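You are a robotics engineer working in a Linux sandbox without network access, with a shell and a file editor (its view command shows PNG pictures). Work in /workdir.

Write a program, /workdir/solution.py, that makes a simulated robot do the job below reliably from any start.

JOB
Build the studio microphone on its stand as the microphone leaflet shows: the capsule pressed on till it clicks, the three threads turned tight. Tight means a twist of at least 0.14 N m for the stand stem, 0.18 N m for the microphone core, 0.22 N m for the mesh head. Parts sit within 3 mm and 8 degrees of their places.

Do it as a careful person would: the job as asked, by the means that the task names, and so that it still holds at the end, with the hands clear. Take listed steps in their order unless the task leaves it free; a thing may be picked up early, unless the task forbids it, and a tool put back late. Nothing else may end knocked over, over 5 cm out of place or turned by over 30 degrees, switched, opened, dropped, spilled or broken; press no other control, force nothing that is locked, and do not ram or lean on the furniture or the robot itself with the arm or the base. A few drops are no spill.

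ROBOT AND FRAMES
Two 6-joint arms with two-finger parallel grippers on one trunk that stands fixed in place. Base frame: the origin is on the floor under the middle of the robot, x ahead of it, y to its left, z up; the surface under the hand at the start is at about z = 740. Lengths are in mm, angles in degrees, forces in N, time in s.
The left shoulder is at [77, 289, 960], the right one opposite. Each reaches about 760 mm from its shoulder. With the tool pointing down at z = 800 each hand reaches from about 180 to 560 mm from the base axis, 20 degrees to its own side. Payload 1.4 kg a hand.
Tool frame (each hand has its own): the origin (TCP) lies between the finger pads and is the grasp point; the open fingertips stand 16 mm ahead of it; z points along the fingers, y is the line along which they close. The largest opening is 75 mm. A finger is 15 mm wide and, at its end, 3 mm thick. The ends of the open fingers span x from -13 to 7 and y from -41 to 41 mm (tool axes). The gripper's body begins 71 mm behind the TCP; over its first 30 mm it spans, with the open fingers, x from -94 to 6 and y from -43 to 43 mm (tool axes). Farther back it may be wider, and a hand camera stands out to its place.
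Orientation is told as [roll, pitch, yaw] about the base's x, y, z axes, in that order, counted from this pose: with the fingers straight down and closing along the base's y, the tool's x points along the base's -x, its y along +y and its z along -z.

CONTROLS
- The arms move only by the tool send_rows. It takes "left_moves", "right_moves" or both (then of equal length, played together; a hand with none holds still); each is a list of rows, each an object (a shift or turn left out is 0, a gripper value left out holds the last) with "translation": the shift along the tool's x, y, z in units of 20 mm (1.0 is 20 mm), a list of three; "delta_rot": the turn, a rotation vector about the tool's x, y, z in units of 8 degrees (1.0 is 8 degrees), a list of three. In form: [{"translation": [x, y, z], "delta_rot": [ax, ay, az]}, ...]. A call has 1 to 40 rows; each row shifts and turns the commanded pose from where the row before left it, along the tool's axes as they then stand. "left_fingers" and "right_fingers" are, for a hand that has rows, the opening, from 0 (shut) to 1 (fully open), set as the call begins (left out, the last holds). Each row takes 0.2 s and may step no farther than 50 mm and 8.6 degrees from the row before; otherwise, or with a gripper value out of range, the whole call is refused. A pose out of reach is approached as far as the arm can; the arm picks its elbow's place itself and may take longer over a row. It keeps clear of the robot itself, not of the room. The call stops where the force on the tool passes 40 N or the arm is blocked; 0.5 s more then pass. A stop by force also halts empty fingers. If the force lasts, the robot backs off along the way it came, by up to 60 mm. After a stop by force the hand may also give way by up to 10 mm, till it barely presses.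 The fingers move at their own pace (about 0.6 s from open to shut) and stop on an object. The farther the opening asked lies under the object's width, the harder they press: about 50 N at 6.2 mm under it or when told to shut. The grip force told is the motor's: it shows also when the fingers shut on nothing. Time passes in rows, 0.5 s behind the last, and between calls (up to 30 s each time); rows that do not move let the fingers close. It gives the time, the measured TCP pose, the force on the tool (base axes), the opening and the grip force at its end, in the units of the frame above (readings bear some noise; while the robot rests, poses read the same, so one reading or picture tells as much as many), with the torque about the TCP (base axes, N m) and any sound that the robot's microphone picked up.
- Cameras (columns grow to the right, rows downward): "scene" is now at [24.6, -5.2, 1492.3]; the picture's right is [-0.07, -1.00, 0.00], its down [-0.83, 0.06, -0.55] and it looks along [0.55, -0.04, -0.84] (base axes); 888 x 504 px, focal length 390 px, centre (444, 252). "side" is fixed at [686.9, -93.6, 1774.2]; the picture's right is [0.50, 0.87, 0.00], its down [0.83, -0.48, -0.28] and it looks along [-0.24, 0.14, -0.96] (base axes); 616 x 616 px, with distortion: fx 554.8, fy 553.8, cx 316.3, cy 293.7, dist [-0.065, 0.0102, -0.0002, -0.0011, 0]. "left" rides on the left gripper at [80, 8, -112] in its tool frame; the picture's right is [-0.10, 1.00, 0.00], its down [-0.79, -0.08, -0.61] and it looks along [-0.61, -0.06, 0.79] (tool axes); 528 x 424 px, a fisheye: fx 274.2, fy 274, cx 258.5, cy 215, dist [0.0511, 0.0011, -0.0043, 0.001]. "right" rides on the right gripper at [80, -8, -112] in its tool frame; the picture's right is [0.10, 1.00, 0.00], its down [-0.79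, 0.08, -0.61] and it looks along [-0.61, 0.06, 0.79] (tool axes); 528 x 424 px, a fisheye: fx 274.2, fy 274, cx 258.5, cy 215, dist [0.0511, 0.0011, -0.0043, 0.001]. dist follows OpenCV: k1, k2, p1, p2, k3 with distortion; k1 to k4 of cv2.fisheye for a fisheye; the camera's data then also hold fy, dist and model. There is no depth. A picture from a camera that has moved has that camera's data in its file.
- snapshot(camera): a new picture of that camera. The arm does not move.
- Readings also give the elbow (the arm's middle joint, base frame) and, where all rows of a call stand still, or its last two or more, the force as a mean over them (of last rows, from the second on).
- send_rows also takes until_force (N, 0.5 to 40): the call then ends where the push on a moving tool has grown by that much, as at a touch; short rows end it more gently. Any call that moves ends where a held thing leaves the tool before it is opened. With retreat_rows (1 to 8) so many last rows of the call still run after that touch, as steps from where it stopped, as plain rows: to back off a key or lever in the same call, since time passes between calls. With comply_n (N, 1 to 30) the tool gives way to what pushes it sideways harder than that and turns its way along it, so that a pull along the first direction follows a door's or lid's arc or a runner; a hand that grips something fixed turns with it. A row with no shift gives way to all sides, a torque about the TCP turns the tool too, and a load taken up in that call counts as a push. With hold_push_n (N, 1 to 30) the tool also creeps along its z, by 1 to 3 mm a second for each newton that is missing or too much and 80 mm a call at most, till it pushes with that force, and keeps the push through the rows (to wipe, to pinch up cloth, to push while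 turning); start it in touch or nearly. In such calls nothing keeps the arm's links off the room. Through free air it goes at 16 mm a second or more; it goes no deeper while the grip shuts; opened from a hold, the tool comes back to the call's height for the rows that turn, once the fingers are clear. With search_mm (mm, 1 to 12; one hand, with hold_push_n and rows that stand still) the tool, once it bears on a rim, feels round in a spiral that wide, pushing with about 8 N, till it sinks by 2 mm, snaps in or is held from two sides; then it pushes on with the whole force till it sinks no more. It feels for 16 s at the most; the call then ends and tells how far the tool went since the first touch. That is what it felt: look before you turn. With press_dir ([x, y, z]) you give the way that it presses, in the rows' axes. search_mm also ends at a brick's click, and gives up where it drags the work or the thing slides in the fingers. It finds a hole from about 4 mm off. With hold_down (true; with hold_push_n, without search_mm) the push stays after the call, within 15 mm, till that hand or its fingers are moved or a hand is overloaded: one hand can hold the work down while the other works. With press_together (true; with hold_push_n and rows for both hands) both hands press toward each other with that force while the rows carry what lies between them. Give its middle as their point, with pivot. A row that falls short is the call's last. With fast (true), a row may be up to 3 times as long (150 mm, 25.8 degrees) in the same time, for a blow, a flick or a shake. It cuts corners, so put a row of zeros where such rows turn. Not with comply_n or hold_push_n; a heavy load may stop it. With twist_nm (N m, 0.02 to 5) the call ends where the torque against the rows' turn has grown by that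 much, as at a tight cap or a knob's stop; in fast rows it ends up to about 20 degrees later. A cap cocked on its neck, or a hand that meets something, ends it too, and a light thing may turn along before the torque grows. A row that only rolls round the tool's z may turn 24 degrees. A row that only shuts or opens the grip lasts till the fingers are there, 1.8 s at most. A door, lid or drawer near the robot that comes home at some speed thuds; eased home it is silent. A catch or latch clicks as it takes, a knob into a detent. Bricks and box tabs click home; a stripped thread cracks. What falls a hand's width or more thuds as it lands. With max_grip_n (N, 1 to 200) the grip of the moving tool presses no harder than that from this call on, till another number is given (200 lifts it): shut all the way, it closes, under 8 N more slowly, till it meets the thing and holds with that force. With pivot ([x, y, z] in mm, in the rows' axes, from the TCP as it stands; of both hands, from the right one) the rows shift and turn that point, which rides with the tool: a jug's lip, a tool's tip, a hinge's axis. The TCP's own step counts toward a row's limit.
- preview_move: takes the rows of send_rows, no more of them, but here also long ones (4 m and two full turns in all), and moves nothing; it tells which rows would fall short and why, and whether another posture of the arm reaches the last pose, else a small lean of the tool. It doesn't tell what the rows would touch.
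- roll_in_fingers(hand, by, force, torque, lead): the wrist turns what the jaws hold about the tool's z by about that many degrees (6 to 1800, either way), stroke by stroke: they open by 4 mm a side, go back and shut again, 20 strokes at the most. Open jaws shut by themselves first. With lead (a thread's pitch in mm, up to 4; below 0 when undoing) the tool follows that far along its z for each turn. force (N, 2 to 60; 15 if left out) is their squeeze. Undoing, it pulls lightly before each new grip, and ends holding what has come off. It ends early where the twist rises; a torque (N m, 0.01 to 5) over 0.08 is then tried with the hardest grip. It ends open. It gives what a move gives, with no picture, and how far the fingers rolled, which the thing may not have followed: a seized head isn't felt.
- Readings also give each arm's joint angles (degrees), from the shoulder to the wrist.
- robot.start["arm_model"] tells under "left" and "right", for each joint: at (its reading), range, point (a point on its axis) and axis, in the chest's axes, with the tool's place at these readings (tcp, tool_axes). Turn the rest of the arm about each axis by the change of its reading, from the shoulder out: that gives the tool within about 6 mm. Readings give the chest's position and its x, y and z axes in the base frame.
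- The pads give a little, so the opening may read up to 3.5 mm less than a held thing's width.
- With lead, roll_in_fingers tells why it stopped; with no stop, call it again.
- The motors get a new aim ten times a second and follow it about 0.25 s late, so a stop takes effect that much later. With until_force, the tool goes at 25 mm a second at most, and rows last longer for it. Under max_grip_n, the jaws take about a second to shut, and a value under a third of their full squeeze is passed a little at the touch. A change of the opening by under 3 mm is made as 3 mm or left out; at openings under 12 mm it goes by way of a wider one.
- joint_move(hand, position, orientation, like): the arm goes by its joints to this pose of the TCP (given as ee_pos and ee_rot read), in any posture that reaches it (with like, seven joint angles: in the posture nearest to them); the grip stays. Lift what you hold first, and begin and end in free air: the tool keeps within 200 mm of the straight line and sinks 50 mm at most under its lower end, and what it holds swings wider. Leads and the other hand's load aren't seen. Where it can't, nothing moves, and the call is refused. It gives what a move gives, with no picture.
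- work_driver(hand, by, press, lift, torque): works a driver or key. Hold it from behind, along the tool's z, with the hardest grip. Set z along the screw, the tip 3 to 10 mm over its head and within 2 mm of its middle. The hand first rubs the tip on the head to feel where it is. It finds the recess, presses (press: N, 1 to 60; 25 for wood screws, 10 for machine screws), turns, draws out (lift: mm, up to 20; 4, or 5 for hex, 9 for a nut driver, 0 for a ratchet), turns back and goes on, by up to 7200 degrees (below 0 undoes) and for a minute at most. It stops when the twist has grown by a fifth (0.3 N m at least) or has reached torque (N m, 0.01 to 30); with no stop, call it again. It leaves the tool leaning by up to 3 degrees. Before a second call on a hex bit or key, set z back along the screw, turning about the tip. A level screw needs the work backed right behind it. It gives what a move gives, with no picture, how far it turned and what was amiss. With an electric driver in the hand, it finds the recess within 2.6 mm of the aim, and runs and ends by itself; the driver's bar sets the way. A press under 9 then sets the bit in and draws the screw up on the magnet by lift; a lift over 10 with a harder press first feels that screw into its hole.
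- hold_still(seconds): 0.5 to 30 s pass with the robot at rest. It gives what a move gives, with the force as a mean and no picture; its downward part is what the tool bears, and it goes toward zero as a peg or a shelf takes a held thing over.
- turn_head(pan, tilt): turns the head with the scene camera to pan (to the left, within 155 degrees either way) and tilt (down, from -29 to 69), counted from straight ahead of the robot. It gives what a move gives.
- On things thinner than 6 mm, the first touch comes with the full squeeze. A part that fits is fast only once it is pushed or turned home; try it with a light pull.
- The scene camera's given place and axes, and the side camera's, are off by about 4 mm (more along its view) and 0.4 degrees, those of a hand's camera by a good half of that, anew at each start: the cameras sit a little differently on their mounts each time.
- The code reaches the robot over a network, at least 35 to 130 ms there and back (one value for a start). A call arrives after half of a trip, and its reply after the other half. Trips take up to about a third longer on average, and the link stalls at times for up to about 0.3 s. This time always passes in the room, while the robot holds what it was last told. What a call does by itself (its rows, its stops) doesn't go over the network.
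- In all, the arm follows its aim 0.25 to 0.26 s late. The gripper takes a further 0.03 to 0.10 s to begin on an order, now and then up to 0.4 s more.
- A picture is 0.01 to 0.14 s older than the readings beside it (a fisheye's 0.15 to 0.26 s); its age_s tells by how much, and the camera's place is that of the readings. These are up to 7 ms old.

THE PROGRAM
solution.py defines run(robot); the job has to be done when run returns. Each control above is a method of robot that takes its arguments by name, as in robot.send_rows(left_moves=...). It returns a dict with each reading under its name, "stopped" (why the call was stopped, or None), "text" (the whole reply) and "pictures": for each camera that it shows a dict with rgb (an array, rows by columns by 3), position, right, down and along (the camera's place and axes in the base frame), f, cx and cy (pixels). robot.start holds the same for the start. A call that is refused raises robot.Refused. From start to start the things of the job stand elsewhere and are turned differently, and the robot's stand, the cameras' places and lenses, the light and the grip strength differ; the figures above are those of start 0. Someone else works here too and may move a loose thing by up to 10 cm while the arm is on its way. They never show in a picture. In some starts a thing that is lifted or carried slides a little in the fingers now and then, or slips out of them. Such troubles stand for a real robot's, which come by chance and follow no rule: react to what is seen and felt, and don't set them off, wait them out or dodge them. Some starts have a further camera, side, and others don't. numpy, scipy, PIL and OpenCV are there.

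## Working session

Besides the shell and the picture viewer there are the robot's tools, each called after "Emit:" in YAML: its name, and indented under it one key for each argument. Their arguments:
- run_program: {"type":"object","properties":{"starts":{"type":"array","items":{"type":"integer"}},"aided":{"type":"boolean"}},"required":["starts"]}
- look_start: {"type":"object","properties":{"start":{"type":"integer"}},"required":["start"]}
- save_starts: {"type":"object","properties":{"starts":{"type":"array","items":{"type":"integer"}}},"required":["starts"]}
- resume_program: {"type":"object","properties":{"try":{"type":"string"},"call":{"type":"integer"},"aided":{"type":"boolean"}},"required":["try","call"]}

Start 0 reads:
time: 0.0
left_ee_pos: [314.1, 110.8, 970.8]
left_ee_rot: [-0.2, 0.1, -0.3]
left_wrist_force: [0.2, 0.7, 0.3]
left_moment: [-0.02, 0.0, 0.02]
left_gripper_width: 74.9
left_gripper_force: 0.0
left_joint angles: [32.3, 17.8, 0.0, 86.0, 76.1, 89.8, 32.1]
left_elbow: [145.0, 246.0, 1211.0]
right_ee_pos: [330.1, -216.0, 1001.4]
right_ee_rot: [0.2, 0.0, 0.0]
right_wrist_force: [-0.9, -0.9, 0.4]
right_moment: [0.03, 0.01, -0.02]
right_gripper_width: 74.9
right_gripper_force: 0.0
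right_joint angles: [14.9, 11.7, 0.0, 86.8, 81.4, 89.8, 14.9]
right_elbow: [131.0, -280.9, 1218.1]
chest position: [0.0, 0.2, 960.1]
chest axes: [[1.0, 0.0, 0.0], [0.0, 1.0, 0.0], [0.0, 0.0, 1.0]]
head pan, tilt: [-4.2, 56.9]
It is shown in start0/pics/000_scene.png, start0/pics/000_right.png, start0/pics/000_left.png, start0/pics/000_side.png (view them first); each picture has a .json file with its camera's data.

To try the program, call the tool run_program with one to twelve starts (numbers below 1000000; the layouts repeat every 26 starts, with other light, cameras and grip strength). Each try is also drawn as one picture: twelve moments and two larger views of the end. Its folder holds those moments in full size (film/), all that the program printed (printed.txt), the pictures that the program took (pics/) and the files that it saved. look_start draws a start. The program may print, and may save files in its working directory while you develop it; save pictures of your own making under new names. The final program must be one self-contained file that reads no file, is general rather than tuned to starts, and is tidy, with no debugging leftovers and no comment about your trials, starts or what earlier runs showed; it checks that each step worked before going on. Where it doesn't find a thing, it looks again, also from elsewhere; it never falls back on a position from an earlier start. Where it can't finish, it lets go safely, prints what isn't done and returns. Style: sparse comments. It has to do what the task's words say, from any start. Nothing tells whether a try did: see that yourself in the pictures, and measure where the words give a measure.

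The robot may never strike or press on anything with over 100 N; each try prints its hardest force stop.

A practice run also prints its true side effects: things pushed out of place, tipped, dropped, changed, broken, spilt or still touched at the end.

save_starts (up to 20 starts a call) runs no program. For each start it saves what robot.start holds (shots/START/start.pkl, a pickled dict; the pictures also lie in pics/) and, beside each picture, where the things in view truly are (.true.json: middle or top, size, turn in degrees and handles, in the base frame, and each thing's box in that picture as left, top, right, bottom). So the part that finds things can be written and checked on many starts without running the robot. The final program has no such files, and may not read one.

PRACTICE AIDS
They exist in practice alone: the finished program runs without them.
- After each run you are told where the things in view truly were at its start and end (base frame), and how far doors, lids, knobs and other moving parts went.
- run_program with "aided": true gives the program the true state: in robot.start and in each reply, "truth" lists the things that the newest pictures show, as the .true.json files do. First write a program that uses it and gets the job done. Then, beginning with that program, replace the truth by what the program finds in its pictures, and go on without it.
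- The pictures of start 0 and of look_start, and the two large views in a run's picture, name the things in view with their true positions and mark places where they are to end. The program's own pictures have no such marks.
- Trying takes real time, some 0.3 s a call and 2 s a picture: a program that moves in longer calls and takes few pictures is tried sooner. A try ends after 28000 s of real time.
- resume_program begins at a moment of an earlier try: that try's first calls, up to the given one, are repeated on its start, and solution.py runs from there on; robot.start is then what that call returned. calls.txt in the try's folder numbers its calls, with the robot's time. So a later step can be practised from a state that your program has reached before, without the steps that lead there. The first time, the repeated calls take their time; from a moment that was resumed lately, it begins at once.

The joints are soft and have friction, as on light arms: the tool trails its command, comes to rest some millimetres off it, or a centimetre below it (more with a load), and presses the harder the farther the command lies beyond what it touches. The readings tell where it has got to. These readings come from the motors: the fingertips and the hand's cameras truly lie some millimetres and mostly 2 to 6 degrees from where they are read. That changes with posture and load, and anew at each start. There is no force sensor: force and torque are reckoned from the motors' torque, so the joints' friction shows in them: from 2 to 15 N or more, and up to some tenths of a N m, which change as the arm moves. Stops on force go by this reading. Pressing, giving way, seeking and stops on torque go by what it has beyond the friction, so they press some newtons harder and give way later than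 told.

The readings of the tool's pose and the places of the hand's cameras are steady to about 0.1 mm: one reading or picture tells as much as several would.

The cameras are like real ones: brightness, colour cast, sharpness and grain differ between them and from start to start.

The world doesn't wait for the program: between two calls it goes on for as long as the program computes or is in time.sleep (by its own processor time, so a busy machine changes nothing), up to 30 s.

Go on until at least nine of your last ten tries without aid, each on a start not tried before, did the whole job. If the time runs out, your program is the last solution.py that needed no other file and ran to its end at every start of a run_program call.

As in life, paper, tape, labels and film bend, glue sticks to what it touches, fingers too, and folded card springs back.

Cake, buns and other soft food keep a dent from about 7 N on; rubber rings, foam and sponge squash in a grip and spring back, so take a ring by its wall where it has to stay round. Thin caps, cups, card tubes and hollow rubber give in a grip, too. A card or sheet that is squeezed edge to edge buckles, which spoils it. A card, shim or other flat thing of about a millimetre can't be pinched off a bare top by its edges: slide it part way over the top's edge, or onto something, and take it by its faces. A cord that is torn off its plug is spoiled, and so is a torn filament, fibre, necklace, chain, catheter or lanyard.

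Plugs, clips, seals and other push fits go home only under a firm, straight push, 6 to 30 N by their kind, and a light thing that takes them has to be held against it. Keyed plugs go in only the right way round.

```bash
cd /workdir && ls -laR . | head -50 && cat start0/pics/*.json; nproc; free -g; python3 --version; pip list 2>/dev/null
```

```text
.:
total 16
drwxr-xr-x  4 agent agent 4096 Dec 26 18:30 .
drwxr-xr-x 22 root  root  4096 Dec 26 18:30 ..
drwxr-xr-x  2 agent agent 4096 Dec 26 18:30 pics
drwxr-xr-x  3 agent agent 4096 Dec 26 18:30 start0

./pics:
total 8
drwxr-xr-x 2 agent agent 4096 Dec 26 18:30 .
drwxr-xr-x 4 agent agent 4096 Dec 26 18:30 ..

./start0:
total 12
drwxr-xr-x 3 agent agent 4096 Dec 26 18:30 .
drwxr-xr-x 4 agent agent 4096 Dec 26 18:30 ..
drwxr-xr-x 2 agent agent 4096 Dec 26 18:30 pics

./start0/pics:
total 1824
drwxr-xr-x 2 agent agent   4096 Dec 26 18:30 .
drwxr-xr-x 3 agent agent   4096 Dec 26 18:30 ..
-rw-r--r-- 1 agent agent    273 Jan  1  1970 000_left.json
-rw-r--r-- 1 agent agent 348053 Jan  1  1970 000_left.png
-rw-r--r-- 1 agent agent    272 Jan  1  1970 000_right.json
-rw-r--r-- 1 agent agent 323908 Jan  1  1970 000_right.png
-rw-r--r-- 1 agent agent    194 Jan  1  1970 000_scene.json
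-rw-r--r-- 1 agent agent 666021 Jan  1  1970 000_scene.png
-rw-r--r-- 1 agent agent    273 Jan  1  1970 000_side.json
-rw-r--r-- 1 agent agent 497438 Jan  1  1970 000_side.png
{"position": [235.5, 118.4, 1082.5], "right": [0.1019, 0.9948, -0.0043], "down": [0.7876, -0.0781, 0.6113], "along": [0.6077, -0.0657, -0.7915], "f": 274.2, "cx": 258.5, "cy": 215.0, "fy": 274.0, "dist": [0.0511, 0.0011, -0.0043, 0.001], "model": "fisheye", "age_s": 0.226}{"position": [250.5, -221.5, 1113.5], "right": [-0.0974, 0.9953, 0.0039], "down": [0.7868, 0.0746, 0.6126], "along": [0.6094, 0.0628, -0.7903], "f": 274.2, "cx": 258.5, "cy": 215.0, "fy": 274.0, "dist": [0.0511, 0.0011, -0.0043, 0.001], "model": "fisheye", "age_s": 0.234}{"position": [24.6, -5.2, 1492.3], "right": [-0.0739, -0.9973, 0.0], "down": [-0.835, 0.0619, -0.5468], "along": [0.5453, -0.0404, -0.8373], "f": 389.8, "cx": 444.0, "cy": 252.0, "age_s": 0.027}{"position": [686.9, -93.6, 1774.2], "right": [0.5016, 0.8651, 0.0], "down": [0.8302, -0.4814, -0.2809], "along": [-0.243, 0.1409, -0.9597], "f": 554.8, "cx": 316.3, "cy": 293.7, "fy": 553.8, "dist": [-0.065, 0.0102, -0.0002, -0.0011, 0], "model": "radial", "age_s": 0.021}2
               total        used        free      shared  buff/cache   available
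Mem:               3           0           3           0           0           3
Swap:              0           0           0
Python 3.13.15
```

View /workdir/start0/pics/000_scene.png

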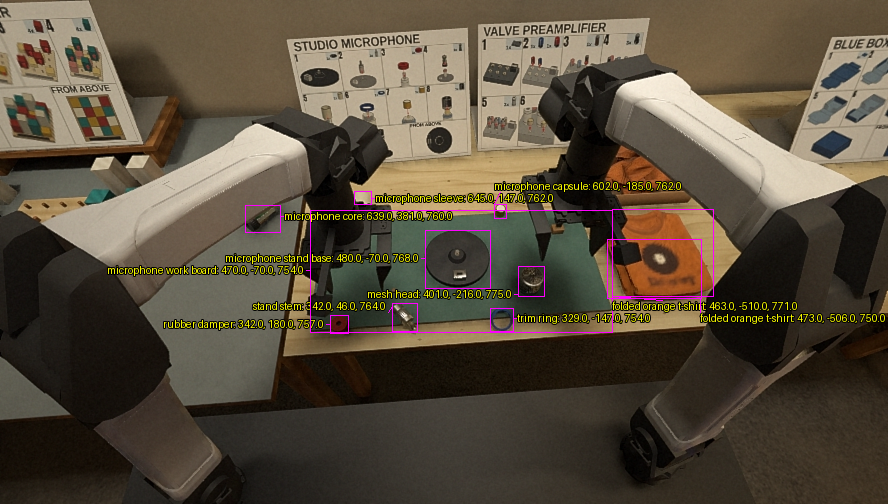

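View /workdir/start0/pics/000_right.png

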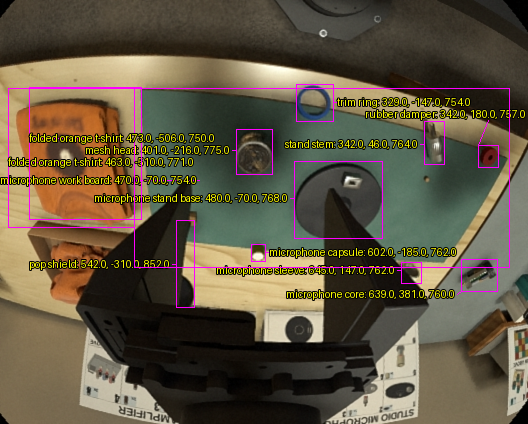

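View /workdir/start0/pics/000_left.png

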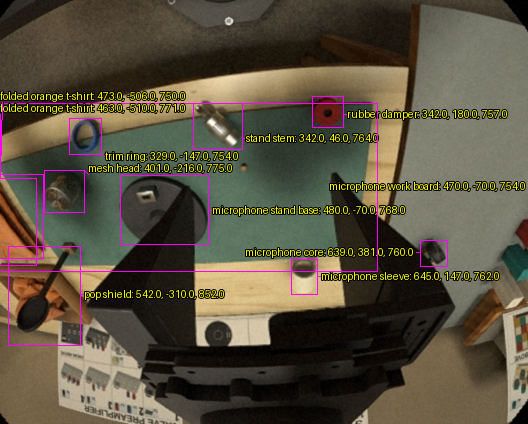

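View /workdir/start0/pics/000_side.png

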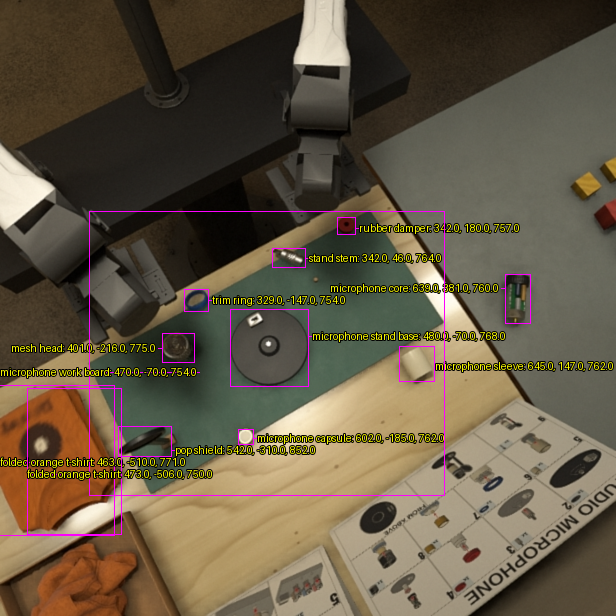

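Emit:
save_starts:
  starts: [0,1,2,3,4,5,6,7,8,9,10,11,12]

```text
shots/0: start.pkl, pics/000_scene.true.json, pics/000_right.true.json, pics/000_left.true.json, pics/000_side.true.json
shots/1: start.pkl, pics/000_scene.true.json, pics/000_right.true.json, pics/000_left.true.json, pics/000_side.true.json
shots/2: start.pkl, pics/000_scene.true.json, pics/000_right.true.json, pics/000_left.true.json, pics/000_side.true.json
shots/3: start.pkl, pics/000_scene.true.json, pics/000_right.true.json, pics/000_left.true.json, pics/000_side.true.json
shots/4: start.pkl, pics/000_scene.true.json, pics/000_right.true.json, pics/000_left.true.json, pics/000_side.true.json
shots/5: start.pkl, pics/000_scene.true.json, pics/000_right.true.json, pics/000_left.true.json, pics/000_side.true.json
shots/6: start.pkl, pics/000_scene.true.json, pics/000_right.true.json, pics/000_left.true.json, pics/000_side.true.json
shots/7: start.pkl, pics/000_scene.true.json, pics/000_right.true.json, pics/000_left.true.json, pics/000_side.true.json
shots/8: start.pkl, pics/000_scene.true.json, pics/000_right.true.json, pics/000_left.true.json, pics/000_side.true.json
shots/9: start.pkl, pics/000_scene.true.json, pics/000_right.true.json, pics/000_left.true.json, pics/000_side.true.json
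shots/10: start.pkl, pics/000_scene.true.json, pics/000_right.true.json, pics/000_left.true.json, pics/000_side.true.json
shots/11: start.pkl, pics/000_scene.true.json, pics/000_right.true.json, pics/000_left.true.json, pics/000_side.true.json
shots/12: start.pkl, pics/000_scene.true.json, pics/000_right.true.json, pics/000_left.true.json, pics/000_side.true.json
```

```bash
cd /workdir && python3 -c "
import numpy, scipy, cv2, PIL
print(numpy.__version__, scipy.__version__, cv2.__version__, PIL.__version__)"; ls -R shots | head -40; python3 -c "import torch" ; python3 -c "import sklearn"; python3 -c "import matplotlib"; which gcc g++ cc
```

```text
2.3.5 1.16.1 4.12.0 12.3.0
shots:
0
1
10
11
12
2
3
4
5
6
7
8
9

shots/0:
pics
start.pkl

shots/0/pics:
000_left.json
000_left.png
000_left.true.json
000_right.json
000_right.png
000_right.true.json
000_scene.json
000_scene.png
000_scene.true.json
000_side.json
000_side.png
000_side.true.json

shots/1:
pics
start.pkl

shots/1/pics:
000_left.json
000_left.pngTraceback (most recent call last):
  File "<string>", line 1, in <module>
    import torch
ModuleNotFoundError: No module named 'torch'
Traceback (most recent call last):
  File "<string>", line 1, in <module>
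    import sklearn
ModuleNotFoundError: No module named 'sklearn'
Traceback (most recent call last):
  File "<string>", line 1, in <module>
    import matplotlib
ModuleNotFoundError: No module named 'matplotlib'
which: no gcc in (/usr/local/sbin:/usr/local/bin:/usr/sbin:/usr/bin:/sbin:/bin)
which: no g++ in (/usr/local/sbin:/usr/local/bin:/usr/sbin:/usr/bin:/sbin:/bin)
which: no cc in (/usr/local/sbin:/usr/local/bin:/usr/sbin:/usr/bin:/sbin:/bin)
```

```bash
cd /workdir && cat shots/0/pics/000_side.true.json; echo; python3 -c "
import pickle
s=pickle.load(open('shots/0/start.pkl','rb'))
for k,v in s.items():
    if k=='pictures':
        for c,p in v.items(): print(c,{a:(b if a!='rgb' else b.shape) for a,b in p.items()})
    else: print(k,repr(v))
"
```

```text
{"time_s": 0.0, "things": [{"name": "rubber damper", "centre": [342.0, 180.0, 757.0], "size": [34.0, 34.0, 10.0], "yaw": 69.0, "tilt": 0, "foot_top_z": [752.0, 762.0], "box": [337, 217, 355, 234]}, {"name": "microphone sleeve", "centre": [645.0, 147.0, 762.0], "size": [44.0, 44.0, 48.0], "yaw": 88.0, "tilt": 90, "foot_top_z": [732.0, 792.0], "box": [399, 346, 434, 381]}, {"name": "trim ring", "centre": [329.0, -147.0, 754.0], "size": [46.0, 46.0, 9.0], "yaw": -128.0, "tilt": 27, "foot_top_z": [736.0, 773.0], "box": [184, 289, 208, 311]}, {"name": "pop shield", "centre": [542.0, -310.0, 852.0], "size": [74.0, 8.0, 200.0], "yaw": -90.0, "tilt": 1, "foot_top_z": [752.0, 952.0], "box": [118, 426, 171, 456]}, {"name": "stand stem", "centre": [342.0, 46.0, 764.0], "size": [24.0, 24.0, 62.0], "yaw": -54.0, "tilt": 90, "foot_top_z": [749.0, 778.0], "box": [272, 248, 305, 267]}, {"name": "microphone core", "centre": [639.0, 381.0, 760.0], "size": [44.0, 44.0, 91.0], "yaw": 52.0, "tilt": 94, "foot_top_z": [731.0, 790.0],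 "box": [505, 274, 530, 323]}, {"name": "microphone capsule", "centre": [602.0, -185.0, 762.0], "size": [25.0, 25.0, 20.0], "yaw": 67.0, "tilt": 0, "foot_top_z": [752.0, 772.0], "box": [238, 429, 253, 444]}, {"name": "mesh head", "centre": [401.0, -216.0, 775.0], "size": [45.0, 45.0, 46.0], "yaw": 12.0, "tilt": 0, "foot_top_z": [752.0, 798.0], "box": [162, 333, 194, 362]}, {"name": "microphone stand base", "centre": [480.0, -70.0, 768.0], "size": [144.0, 144.0, 33.0], "yaw": -90.0, "tilt": 0, "foot_top_z": [752.0, 785.0], "box": [230, 309, 308, 386]}, {"name": "microphone work board", "centre": [470.0, -70.0, 754.0], "size": [620.0, 270.0, 28.0], "yaw": -90.0, "tilt": 0, "foot_top_z": [740.0, 768.0], "box": [89, 211, 444, 495]}, {"name": "folded orange t-shirt", "centre": [463.0, -510.0, 771.0], "size": [189.0, 229.0, 21.0], "yaw": -89.0, "tilt": 0, "foot_top_z": [761.0, 782.0], "box": [-14, 385, 114, 535]}, {"name": "folded orange t-shirt", "centre": [473.0, -506.0, 750.0], "size": [189.0, 229.0, 21.0], "yaw": -91.0, "tilt": 0, "foot_top_z": [738.0, 762.0], "box": [27, 388, 121, 534]}]}
stopped None
text 'time: 0.0\nleft_ee_pos: [314.1, 110.8, 970.8]\nleft_ee_rot: [-0.2, 0.1, -0.3]\nleft_wrist_force: [0.2, 0.7, 0.3]\nleft_moment: [-0.02, 0.0, 0.02]\nleft_gripper_width: 74.9\nleft_gripper_force: 0.0\nleft_joint angles: [32.3, 17.8, 0.0, 86.0, 76.1, 89.8, 32.1]\nleft_elbow: [145.0, 246.0, 1211.0]\nright_ee_pos: [330.1, -216.0, 1001.4]\nright_ee_rot: [0.2, 0.0, 0.0]\nright_wrist_force: [-0.9, -0.9, 0.4]\nright_moment: [0.03, 0.01, -0.02]\nright_gripper_width: 74.9\nright_gripper_force: 0.0\nright_joint angles: [14.9, 11.7, 0.0, 86.8, 81.4, 89.8, 14.9]\nright_elbow: [131.0, -280.9, 1218.1]\nchest position: [0.0, 0.2, 960.1]\nchest axes: [[1.0, 0.0, 0.0], [0.0, 1.0, 0.0], [0.0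, 0.0, 1.0]]\nhead pan, tilt: [-4.2, 56.9]'
time 0.0
left_ee_pos [314.1, 110.8, 970.8]
left_ee_rot [-0.2, 0.1, -0.3]
left_wrist_force [0.2, 0.7, 0.3]
left_moment [-0.02, 0.0, 0.02]
left_gripper_width 74.9
left_gripper_force 0.0
left_joint angles [32.3, 17.8, 0.0, 86.0, 76.1, 89.8, 32.1]
left_elbow [145.0, 246.0, 1211.0]
right_ee_pos [330.1, -216.0, 1001.4]
right_ee_rot [0.2, 0.0, 0.0]
right_wrist_force [-0.9, -0.9, 0.4]
right_moment [0.03, 0.01, -0.02]
right_gripper_width 74.9
right_gripper_force 0.0
right_joint angles [14.9, 11.7, 0.0, 86.8, 81.4, 89.8, 14.9]
right_elbow [131.0, -280.9, 1218.1]
chest position [0.0, 0.2, 960.1]
chest axes [[1.0, 0.0, 0.0], [0.0, 1.0, 0.0], [0.0, 0.0, 1.0]]
head pan, tilt [-4.2, 56.9]
scene {'position': array([  24.6,   -5.2, 1492.3]), 'right': array([-0.0739, -0.9973,  0.    ]), 'down': array([-0.835 ,  0.0619, -0.5468]), 'along': array([ 0.5453, -0.0404, -0.8373]), 'f': 389.8, 'cx': 444.0, 'cy': 252.0, 'age_s': 0.027, 'rgb': (504, 888, 3)}
right {'position': array([ 250.5, -221.5, 1113.5]), 'right': array([-0.0974,  0.9953,  0.0039]), 'down': array([0.7868, 0.0746, 0.6126]), 'along': array([ 0.6094,  0.0628, -0.7903]), 'f': 274.2, 'cx': 258.5, 'cy': 215.0, 'fy': 274.0, 'dist': array([ 0.0511,  0.0011, -0.0043,  0.001 ]), 'model': 'fisheye', 'age_s': 0.234, 'rgb': (424, 528, 3)}
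left {'position': array([ 235.5,  118.4, 1082.5]), 'right': array([ 0.1019,  0.9948, -0.0043]), 'down': array([ 0.7876, -0.0781,  0.6113]), 'along': array([ 0.6077, -0.0657, -0.7915]), 'f': 274.2, 'cx': 258.5, 'cy': 215.0, 'fy': 274.0, 'dist': array([ 0.0511,  0.0011, -0.0043,  0.001 ]), 'model': 'fisheye', 'age_s': 0.226, 'rgb': (424, 528, 3)}
side {'position': array([ 686.9,  -93.6, 1774.2]), 'right': array([0.5016, 0.8651, 0.    ]), 'down': array([ 0.8302, -0.4814, -0.2809]), 'along': array([-0.243 ,  0.1409, -0.9597]), 'f': 554.8, 'cx': 316.3, 'cy': 293.7, 'fy': 553.8, 'dist': array([-0.065 ,  0.0102, -0.0002, -0.0011,  0.    ]), 'model': 'radial', 'age_s': 0.021, 'rgb': (616, 616, 3)}
arm_model {'left': {'at': [32.35, 17.83, 0.0, 86.0, 76.12, 89.77, 32.09], 'range': [[-148.0, 173.0], [-88.0, 118.0], [0.0, 0.0], [2.0, 175.0], [-88.0, 88.0], [2.0, 178.0], [-118.0, 118.0]], 'point': [[60.0, 300.0, -40.9], [76.9, 289.3, 0.0], [76.9, 289.3, 0.0], [145.2, 246.0, 251.3], [358.3, 111.1, 251.0], [391.7, 89.9, 177.1], [358.3, 110.9, 141.7]], 'axis': [[0.0, 0.0, -1.0], [0.5351, 0.8448, 0.0], [0.0, 0.0, 0.0], [0.5351, 0.8448, 0.0], [0.5351, 0.8448, 0.0], [0.8448, -0.5351, 0.001], [0.0014, 0.0039, 1.0]], 'slides': [False, False, False, False, False, False, False], 'tcp': [314.1, 110.6, 10.8], 'tool_axes': [[-1.0, 0.0046, 0.0013], [0.0046, 1.0, -0.0039], [-0.0014, -0.0039, -1.0]]}, 'right': {'at': [14.87, 11.72, 0.0, 86.75, 81.44, 89.78, 14.9], 'range': [[-148.0, 173.0], [-88.0, 118.0], [0.0, 0.0], [2.0, 175.0], [-88.0, 88.0], [2.0, 178.0], [-118.0, 118.0]], 'point': [[60.0, -300.0, -40.9], [79.3, -294.8, 0.0], [79.3, -294.8, 0.0], [131.2, -281.1, 258.5], [373.9, -216.6, 281.7], [412.2, -206.5, 207.8], [374.0, -216.5, 172.4]], 'axis': [[0.0, 0.0, 1.0], [-0.2567, 0.9665, 0.0], [0.0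, 0.0, 0.0], [-0.2567, 0.9665, 0.0], [-0.2567, 0.9665, 0.0], [-0.9665, -0.2567, -0.0015], [0.0005, 0.0041, -1.0]], 'slides': [False, False, False, False, False, False, False], 'tcp': [330.1, -215.9, 41.4], 'tool_axes': [[-1.0, 0.0004, -0.0005], [0.0004, 1.0, 0.0041], [0.0005, 0.0041, -1.0]]}}
```

Emit:
save_starts:
  starts: [13,14,15,16,17,18,19,20,21,22,23,24,25]

```text
shots/13: start.pkl, pics/000_scene.true.json, pics/000_right.true.json, pics/000_left.true.json, pics/000_side.true.json
shots/14: start.pkl, pics/000_scene.true.json, pics/000_right.true.json, pics/000_left.true.json, pics/000_side.true.json
shots/15: start.pkl, pics/000_scene.true.json, pics/000_right.true.json, pics/000_left.true.json, pics/000_side.true.json
shots/16: start.pkl, pics/000_scene.true.json, pics/000_right.true.json, pics/000_left.true.json, pics/000_side.true.json
shots/17: start.pkl, pics/000_scene.true.json, pics/000_right.true.json, pics/000_left.true.json, pics/000_side.true.json
shots/18: start.pkl, pics/000_scene.true.json, pics/000_right.true.json, pics/000_left.true.json, pics/000_side.true.json
shots/19: start.pkl, pics/000_scene.true.json, pics/000_right.true.json, pics/000_left.true.json, pics/000_side.true.json
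shots/20: start.pkl, pics/000_scene.true.json, pics/000_right.true.json, pics/000_left.true.json, pics/000_side.true.json
shots/21: start.pkl, pics/000_scene.true.json, pics/000_right.true.json, pics/000_left.true.json, pics/000_side.true.json
shots/22: start.pkl, pics/000_scene.true.json, pics/000_right.true.json, pics/000_left.true.json, pics/000_side.true.json
shots/23: start.pkl, pics/000_scene.true.json, pics/000_right.true.json, pics/000_left.true.json, pics/000_side.true.json
shots/24: start.pkl, pics/000_scene.true.json, pics/000_right.true.json, pics/000_left.true.json, pics/000_side.true.json
shots/25: start.pkl, pics/000_scene.true.json, pics/000_right.true.json, pics/000_left.true.json, pics/000_side.true.json
```

```bash
cd /workdir && cat > ov.py <<'E'
import json,glob,pickle,numpy as np,cv2
for s in range(26):
    th={}
    for f in glob.glob(f'shots/{s}/pics/*.true.json'):
        for t in json.load(open(f))['things']:
            th[t['name']]=t
    st=pickle.load(open(f'shots/{s}/start.pkl','rb'))
    print('==',s,list(st['pictures']),st['left_ee_pos'],st['right_ee_pos'],st['chest position'],st['head pan, tilt'])
    for n in ['microphone work board','microphone stand base','stand stem','rubber damper','microphone core','microphone capsule','microphone sleeve','trim ring','mesh head','pop shield']:
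        t=th.pop(n,None)
        if t: print('  %-22s'%n,[int(x) for x in t['centre']],[int(x) for x in t['size']],t['yaw'],t['tilt'])
        else: print('  ',n,'--')
    print('   other:',list(th))
E
python3 ov.py | head -170
```

```text
== 0 ['scene', 'right', 'left', 'side'] [314.1, 110.8, 970.8] [330.1, -216.0, 1001.4] [0.0, 0.2, 960.1] [-4.2, 56.9]
  microphone work board  [470, -70, 754] [620, 270, 28] -90.0 0
  microphone stand base  [480, -70, 768] [144, 144, 33] -90.0 0
  stand stem             [342, 46, 764] [24, 24, 62] -54.0 90
  rubber damper          [342, 180, 757] [34, 34, 10] 69.0 0
  microphone core        [639, 381, 760] [44, 44, 91] 52.0 94
  microphone capsule     [602, -185, 762] [25, 25, 20] 67.0 0
  microphone sleeve      [645, 147, 762] [44, 44, 48] 88.0 90
  trim ring              [329, -147, 754] [46, 46, 9] -128.0 27
  mesh head              [401, -216, 775] [45, 45, 46] 12.0 0
  pop shield             [542, -310, 852] [74, 8, 200] -90.0 1
   other: ['folded orange t-shirt']
== 1 ['scene', 'right', 'left', 'side'] [332.1, 213.9, 970.1] [266.1, -64.6, 970.2] [0.1, -0.1, 960.0] [-1.4, 59.0]
  microphone work board  [470, 30, 754] [620, 270, 28] -90.0 0
  microphone stand base  [480, 30, 768] [144, 144, 33] -90.0 0
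  stand stem             [359, 262, 764] [24, 24, 62] -78.0 90
  rubber damper          [602, 307, 757] [34, 34, 10] 0.0 0
  microphone core        [324, 148, 768] [44, 44, 91] 121.0 79
  microphone capsule     [521, 136, 762] [25, 25, 20] 82.0 0
  microphone sleeve      [492, 208, 776] [44, 44, 48] -105.0 0
  trim ring              [332, -171, 755] [46, 46, 9] -98.0 31
  mesh head              [600, -11, 775] [45, 45, 46] -84.0 0
  pop shield             [542, -210, 852] [74, 8, 200] -90.0 1
   other: ['folded orange t-shirt']
== 2 ['scene', 'right', 'left', 'side'] [289.3, 311.2, 970.6] [269.8, -44.4, 995.3] [-0.0, -0.1, 960.2] [3.3, 60.4]
  microphone work board  [420, 30, 754] [620, 270, 28] -90.0 0
  microphone stand base  [430, 30, 768] [144, 144, 33] -90.0 0
  stand stem             [309, 363, 752] [24, 24, 62] 116.0 90
  rubber damper          [277, 265, 753] [34, 34, 10] -80.0 32
  microphone core        [400, 325, 770] [44, 44, 91] -153.0 90
  microphone capsule     [472, 147, 762] [25, 25, 20] 98.0 0
  microphone sleeve      [502, 330, 776] [44, 44, 48] -23.0 0
  trim ring              [289, -205, 756] [46, 46, 9] 144.0 0
  mesh head              [511, -129, 775] [45, 45, 46] 101.0 0
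  pop shield             [492, -210, 852] [74, 8, 200] -90.0 1
   other: ['folded orange t-shirt']
== 3 ['scene', 'right', 'left', 'side'] [360.8, 225.2, 970.5] [314.5, -101.5, 970.3] [0.1, 0.1, 960.2] [0.7, 52.7]
  microphone work board  [520, 30, 754] [620, 270, 28] -90.0 0
  microphone stand base  [530, 30, 768] [144, 144, 33] -90.0 0
  stand stem             [499, 363, 752] [24, 24, 62] 108.0 90
  rubber damper          [518, 292, 757] [34, 34, 10] 176.0 0
  microphone core        [421, 284, 772] [44, 44, 91] -14.0 94
  microphone capsule     [439, -88, 762] [25, 25, 20] -124.0 0
  microphone sleeve      [408, 30, 776] [44, 44, 48] -56.0 0
  trim ring              [411, -249, 756] [46, 46, 9] 107.0 0
  mesh head              [704, -128, 762] [45, 45, 46] 93.0 90
  pop shield             [592, -210, 852] [74, 8, 200] -90.0 1
   other: ['folded orange t-shirt']
== 4 ['scene', 'right', 'left', 'side'] [304.9, 134.3, 1010.3] [314.4, -114.0, 971.2] [-0.2, -0.3, 960.1] [-2.0, 57.2]
  microphone work board  [470, 30, 754] [620, 270, 28] -90.0 0
  microphone stand base  [480, 30, 768] [144, 144, 33] -90.0 0
  stand stem             [455, 153, 764] [24, 24, 62] -92.0 90
  rubber damper          [330, 138, 754] [34, 34, 10] -80.0 39
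  microphone core        [621, 298, 766] [44, 44, 91] 2.0 104
  microphone capsule     [399, -157, 762] [25, 25, 20] -107.0 0
  microphone sleeve      [414, 209, 776] [44, 44, 48] -97.0 0
  trim ring              [349, -77, 756] [46, 46, 9] 156.0 0
  mesh head              [488, -82, 775] [45, 45, 46] 95.0 0
  pop shield             [542, -210, 852] [74, 8, 200] -90.0 1
   other: ['folded orange t-shirt']
== 5 ['scene', 'right', 'left', 'side'] [273.5, 16.5, 971.3] [279.8, -277.8, 970.6] [-0.1, -0.0, 960.1] [-10.1, 56.9]
  microphone work board  [470, -70, 754] [620, 270, 28] -90.0 0
  microphone stand base  [480, -70, 768] [144, 144, 33] -90.0 0
  stand stem             [380, -96, 764] [24, 24, 62] -50.0 90
  rubber damper          [336, 171, 757] [34, 34, 10] 116.0 0
  microphone core        [483, -266, 772] [44, 44, 91] 124.0 94
  microphone capsule     [424, -237, 762] [25, 25, 20] 31.0 0
  microphone sleeve      [646, 93, 761] [44, 44, 48] 94.0 90
  trim ring              [385, -354, 756] [46, 46, 9] -176.0 0
  mesh head              [571, -201, 775] [45, 45, 46] -164.0 0
  pop shield             [542, -310, 852] [74, 8, 200] -90.0 1
   other: ['folded orange t-shirt']
== 6 ['scene', 'right', 'left', 'side'] [333.1, 213.7, 970.5] [266.6, -70.5, 1023.1] [-0.1, 0.1, 960.0] [-1.5, 58.2]
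  microphone work board  [420, 30, 754] [620, 270, 28] -90.0 0
  microphone stand base  [430, 30, 768] [144, 144, 33] -90.0 0
  stand stem             [434, 253, 764] [24, 24, 62] -90.0 90
  rubber damper          [497, 349, 753] [34, 34, 10] -62.0 29
  microphone core        [541, 205, 771] [44, 44, 91] 80.0 94
  microphone capsule     [515, -136, 762] [25, 25, 20] -27.0 0
  microphone sleeve      [363, 290, 776] [44, 44, 48] 0.0 0
  trim ring              [444, -242, 756] [46, 46, 9] 157.0 0
  mesh head              [549, 7, 775] [45, 45, 46] -93.0 0
  pop shield             [492, -210, 852] [74, 8, 200] -90.0 1
   other: []
== 7 ['scene', 'right', 'left', 'side'] [302.9, 141.5, 970.3] [261.1, -459.9, 1016.7] [-0.1, -0.3, 960.0] [12.6, 54.3]
  microphone work board  [420, -20, 754] [620, 270, 28] -90.0 0
  microphone stand base  [430, -20, 768] [144, 144, 33] -90.0 0
  stand stem             [387, 327, 752] [24, 24, 62] -137.0 90
  rubber damper          [423, 175, 757] [34, 34, 10] 180.0 0
  microphone core        [317, 87, 772] [44, 44, 91] -46.0 94
  microphone capsule     [533, -144, 762] [25, 25, 20] 151.0 0
  microphone sleeve      [485, 122, 776] [44, 44, 48] -148.0 0
  trim ring              [538, -298, 756] [46, 46, 9] -80.0 0
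  mesh head              [549, -35, 775] [45, 45, 46] -69.0 0
  pop shield             [492, -260, 852] [74, 8, 200] -90.0 1
   other: ['folded orange t-shirt', 'earplug case']
== 8 ['scene', 'right', 'left', 'side'] [327.2, 221.2, 998.9] [277.2, -442.7, 1010.7] [-0.2, 0.1, 960.0] [13.6, 53.0]
  microphone work board  [470, 30, 754] [620, 270, 28] -90.0 0
  microphone stand base  [480, 30, 768] [144, 144, 33] -90.0 0
  stand stem             [432, 315, 764] [24, 24, 62] -89.0 90
  rubber damper          [344, 169, 757] [34, 34, 10] 58.0 0
  microphone core        [597, 173, 770] [44, 44, 91] -53.0 90
  microphone capsule     [602, -62, 762] [25, 25, 20] -110.0 0
  microphone sleeve      [469, 253, 776] [44, 44, 48] 116.0 0
  trim ring              [381, -241, 756] [46, 46, 9] -4.0 0
  mesh head              [599, -144, 775] [45, 45, 46] -135.0 0
  pop shield             [542, -210, 852] [74, 8, 200] -90.0 1
   other: ['folded orange t-shirt', 'earplug case']
== 9 ['scene', 'right', 'left', 'side'] [322.9, 229.0, 970.0] [267.5, -45.1, 970.1] [0.2, -0.0, 960.0] [12.5, 56.4]
  microphone work board  [520, 80, 754] [620, 270, 28] -90.0 0
  microphone stand base  [530, 80, 768] [144, 144, 33] -90.0 0
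  stand stem             [605, 393, 764] [24, 24, 62] -176.0 90
  rubber damper          [431, 344, 757] [34, 34, 10] 2.0 0
  microphone core        [497, 378, 771] [44, 44, 91] 175.0 95
  microphone capsule     [465, -84, 762] [25, 25, 20] 39.0 0
  microphone sleeve      [403, 181, 776] [44, 44, 48] 84.0 0
  trim ring              [399, 8, 756] [46, 46, 9] 44.0 0
  mesh head              [651, 192, 775] [45, 45, 46] -177.0 0
  pop shield             [592, -160, 852] [74, 8, 200] -90.0 1
   other: []
== 10 ['scene', 'right', 'left', 'side'] [287.3, 422.0, 968.2] [228.8, -496.9, 1030.6] [-0.1, 0.0, 960.0] [3.6, 56.7]
   microphone work board --
   microphone stand base --
  stand stem             [616, 61, 764] [24, 24, 62] -77.0 90
  rubber damper          [395, 61, 757] [34, 34, 10] -161.0 0
  microphone core        [383, -14, 770] [44, 44, 91] 118.0 98
  microphone capsule     [521, -270, 762] [25, 25, 20] 12.0 0
  microphone sleeve      [466, 83, 776] [44, 44, 48] -153.0 0
  trim ring              [419, -200, 756] [46, 46, 9] 91.0 0
  mesh head              [637, -296, 775] [45, 45, 46] 79.0 0
  pop shield             [592, -360, 852] [74, 8, 200] -90.0 1
   other: ['folded orange t-shirt', 'yellow block']
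== 11 ['scene', 'right', 'left', 'side'] [364.3, 213.7, 970.6] [267.0, -57.4, 970.1] [0.0, 0.1, 959.9] [-0.7, 63.7]
  microphone work board  [420, -20, 754] [620, 270, 28] -90.0 0
  microphone stand base  [430, -20, 768] [144, 144, 33] -90.0 0
  stand stem             [271, 253, 755] [24, 24, 62] -129.0 84
  rubber damper          [280, 202, 755] [34, 34, 10] 87.0 39
  microphone core        [343, 131, 772] [44, 44, 91] -48.0 94
  microphone capsule     [375, -193, 762] [25, 25, 20] 25.0 0
  microphone sleeve      [541, 252, 776] [44, 44, 48] -133.0 0
  trim ring              [279, 39, 754] [46, 46, 9] 47.0 27
  mesh head              [578, -157, 763] [45, 45, 46] 22.0 0
  pop shield             [492, -260, 852] [74, 8, 200] -90.0 1
   other: []
== 12 ['scene', 'right', 'left', 'side'] [319.8, 98.4, 970.4] [311.5, -241.4, 1031.4] [0.1, -0.2, 960.0] [1.5, 59.1]
  microphone work board  [470, -20, 754] [620, 270, 28] -90.0 0
  microphone stand base  [480, -20, 768] [144, 144, 33] -90.0 0
  stand stem             [577, 115, 764] [24, 24, 62] -126.0 90
  rubber damper          [355, -49, 757] [34, 34, 10] 1.0 0
  microphone core        [385, 191, 772] [44, 44, 91] 59.0 94
  microphone capsule     [513, -188, 762] [25, 25, 20] 37.0 0
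  microphone sleeve      [528, 185, 776] [44, 44, 48] -111.0 0
  trim ring              [387, -289, 756] [46, 46, 9] 150.0 0
  mesh head              [635, -112, 763] [45, 45, 46] 43.0 0
  pop shield             [542, -260, 852] [74, 8, 200] -90.0 1
   other: ['folded orange t-shirt']
== 13 ['scene', 'right', 'left', 'side'] [286.8, 424.8, 994.4] [230.6, -493.1, 1026.6] [0.1, 0.2, 960.1] [-5.5, 60.6]
   microphone work board --
   microphone stand base --
  stand stem             [532, 119, 764] [24, 24, 62] -143.0 90
  rubber damper          [561, 11, 754] [34, 34, 10] -52.0 38
  microphone core        [445, 84, 772] [44, 44, 91] -74.0 94
  microphone capsule     [554, -88, 762] [25, 25, 20] 124.0 0
  microphone sleeve      [303, 139, 776] [44, 44, 48] -100.0 0
  trim ring              [402, -357, 756] [46, 46, 9] -7.0 0
  mesh head              [602, -307, 762] [45, 45, 46] 89.0 90
  pop shield             [492, -360, 852] [74, 8, 200] -90.0 1
   other: ['folded orange t-shirt', 'yellow block', 'red block', 'teal block']
== 14 ['scene', 'right', 'left', 'side'] [293.3, 416.1, 970.7] [300.7, -254.6, 1025.2] [0.1, 0.1, 960.1] [-24.0, 49.5]
  microphone work board  [520, -120, 754] [620, 270, 28] -90.0 0Exception ignored on flushing sys.stdout:
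BrokenPipeError: [Errno 32] Broken pipe
```

```bash
cd /workdir && python3 -c "
import cv2,numpy as np
for k in range(0,26,6):
    ims=[cv2.imread(f'shots/{s}/pics/000_scene.png') for s in range(k,min(k+6,26))]
    while len(ims)<6: ims.append(np.zeros_like(ims[0]))
    ims=[cv2.resize(i,(888,504)) for i in ims]
    cv2.imwrite(f'pics/ov{k}.png',np.vstack([np.hstack(ims[i:i+2]) for i in (0,2,4)]))
"
```

```text
(no output)
```

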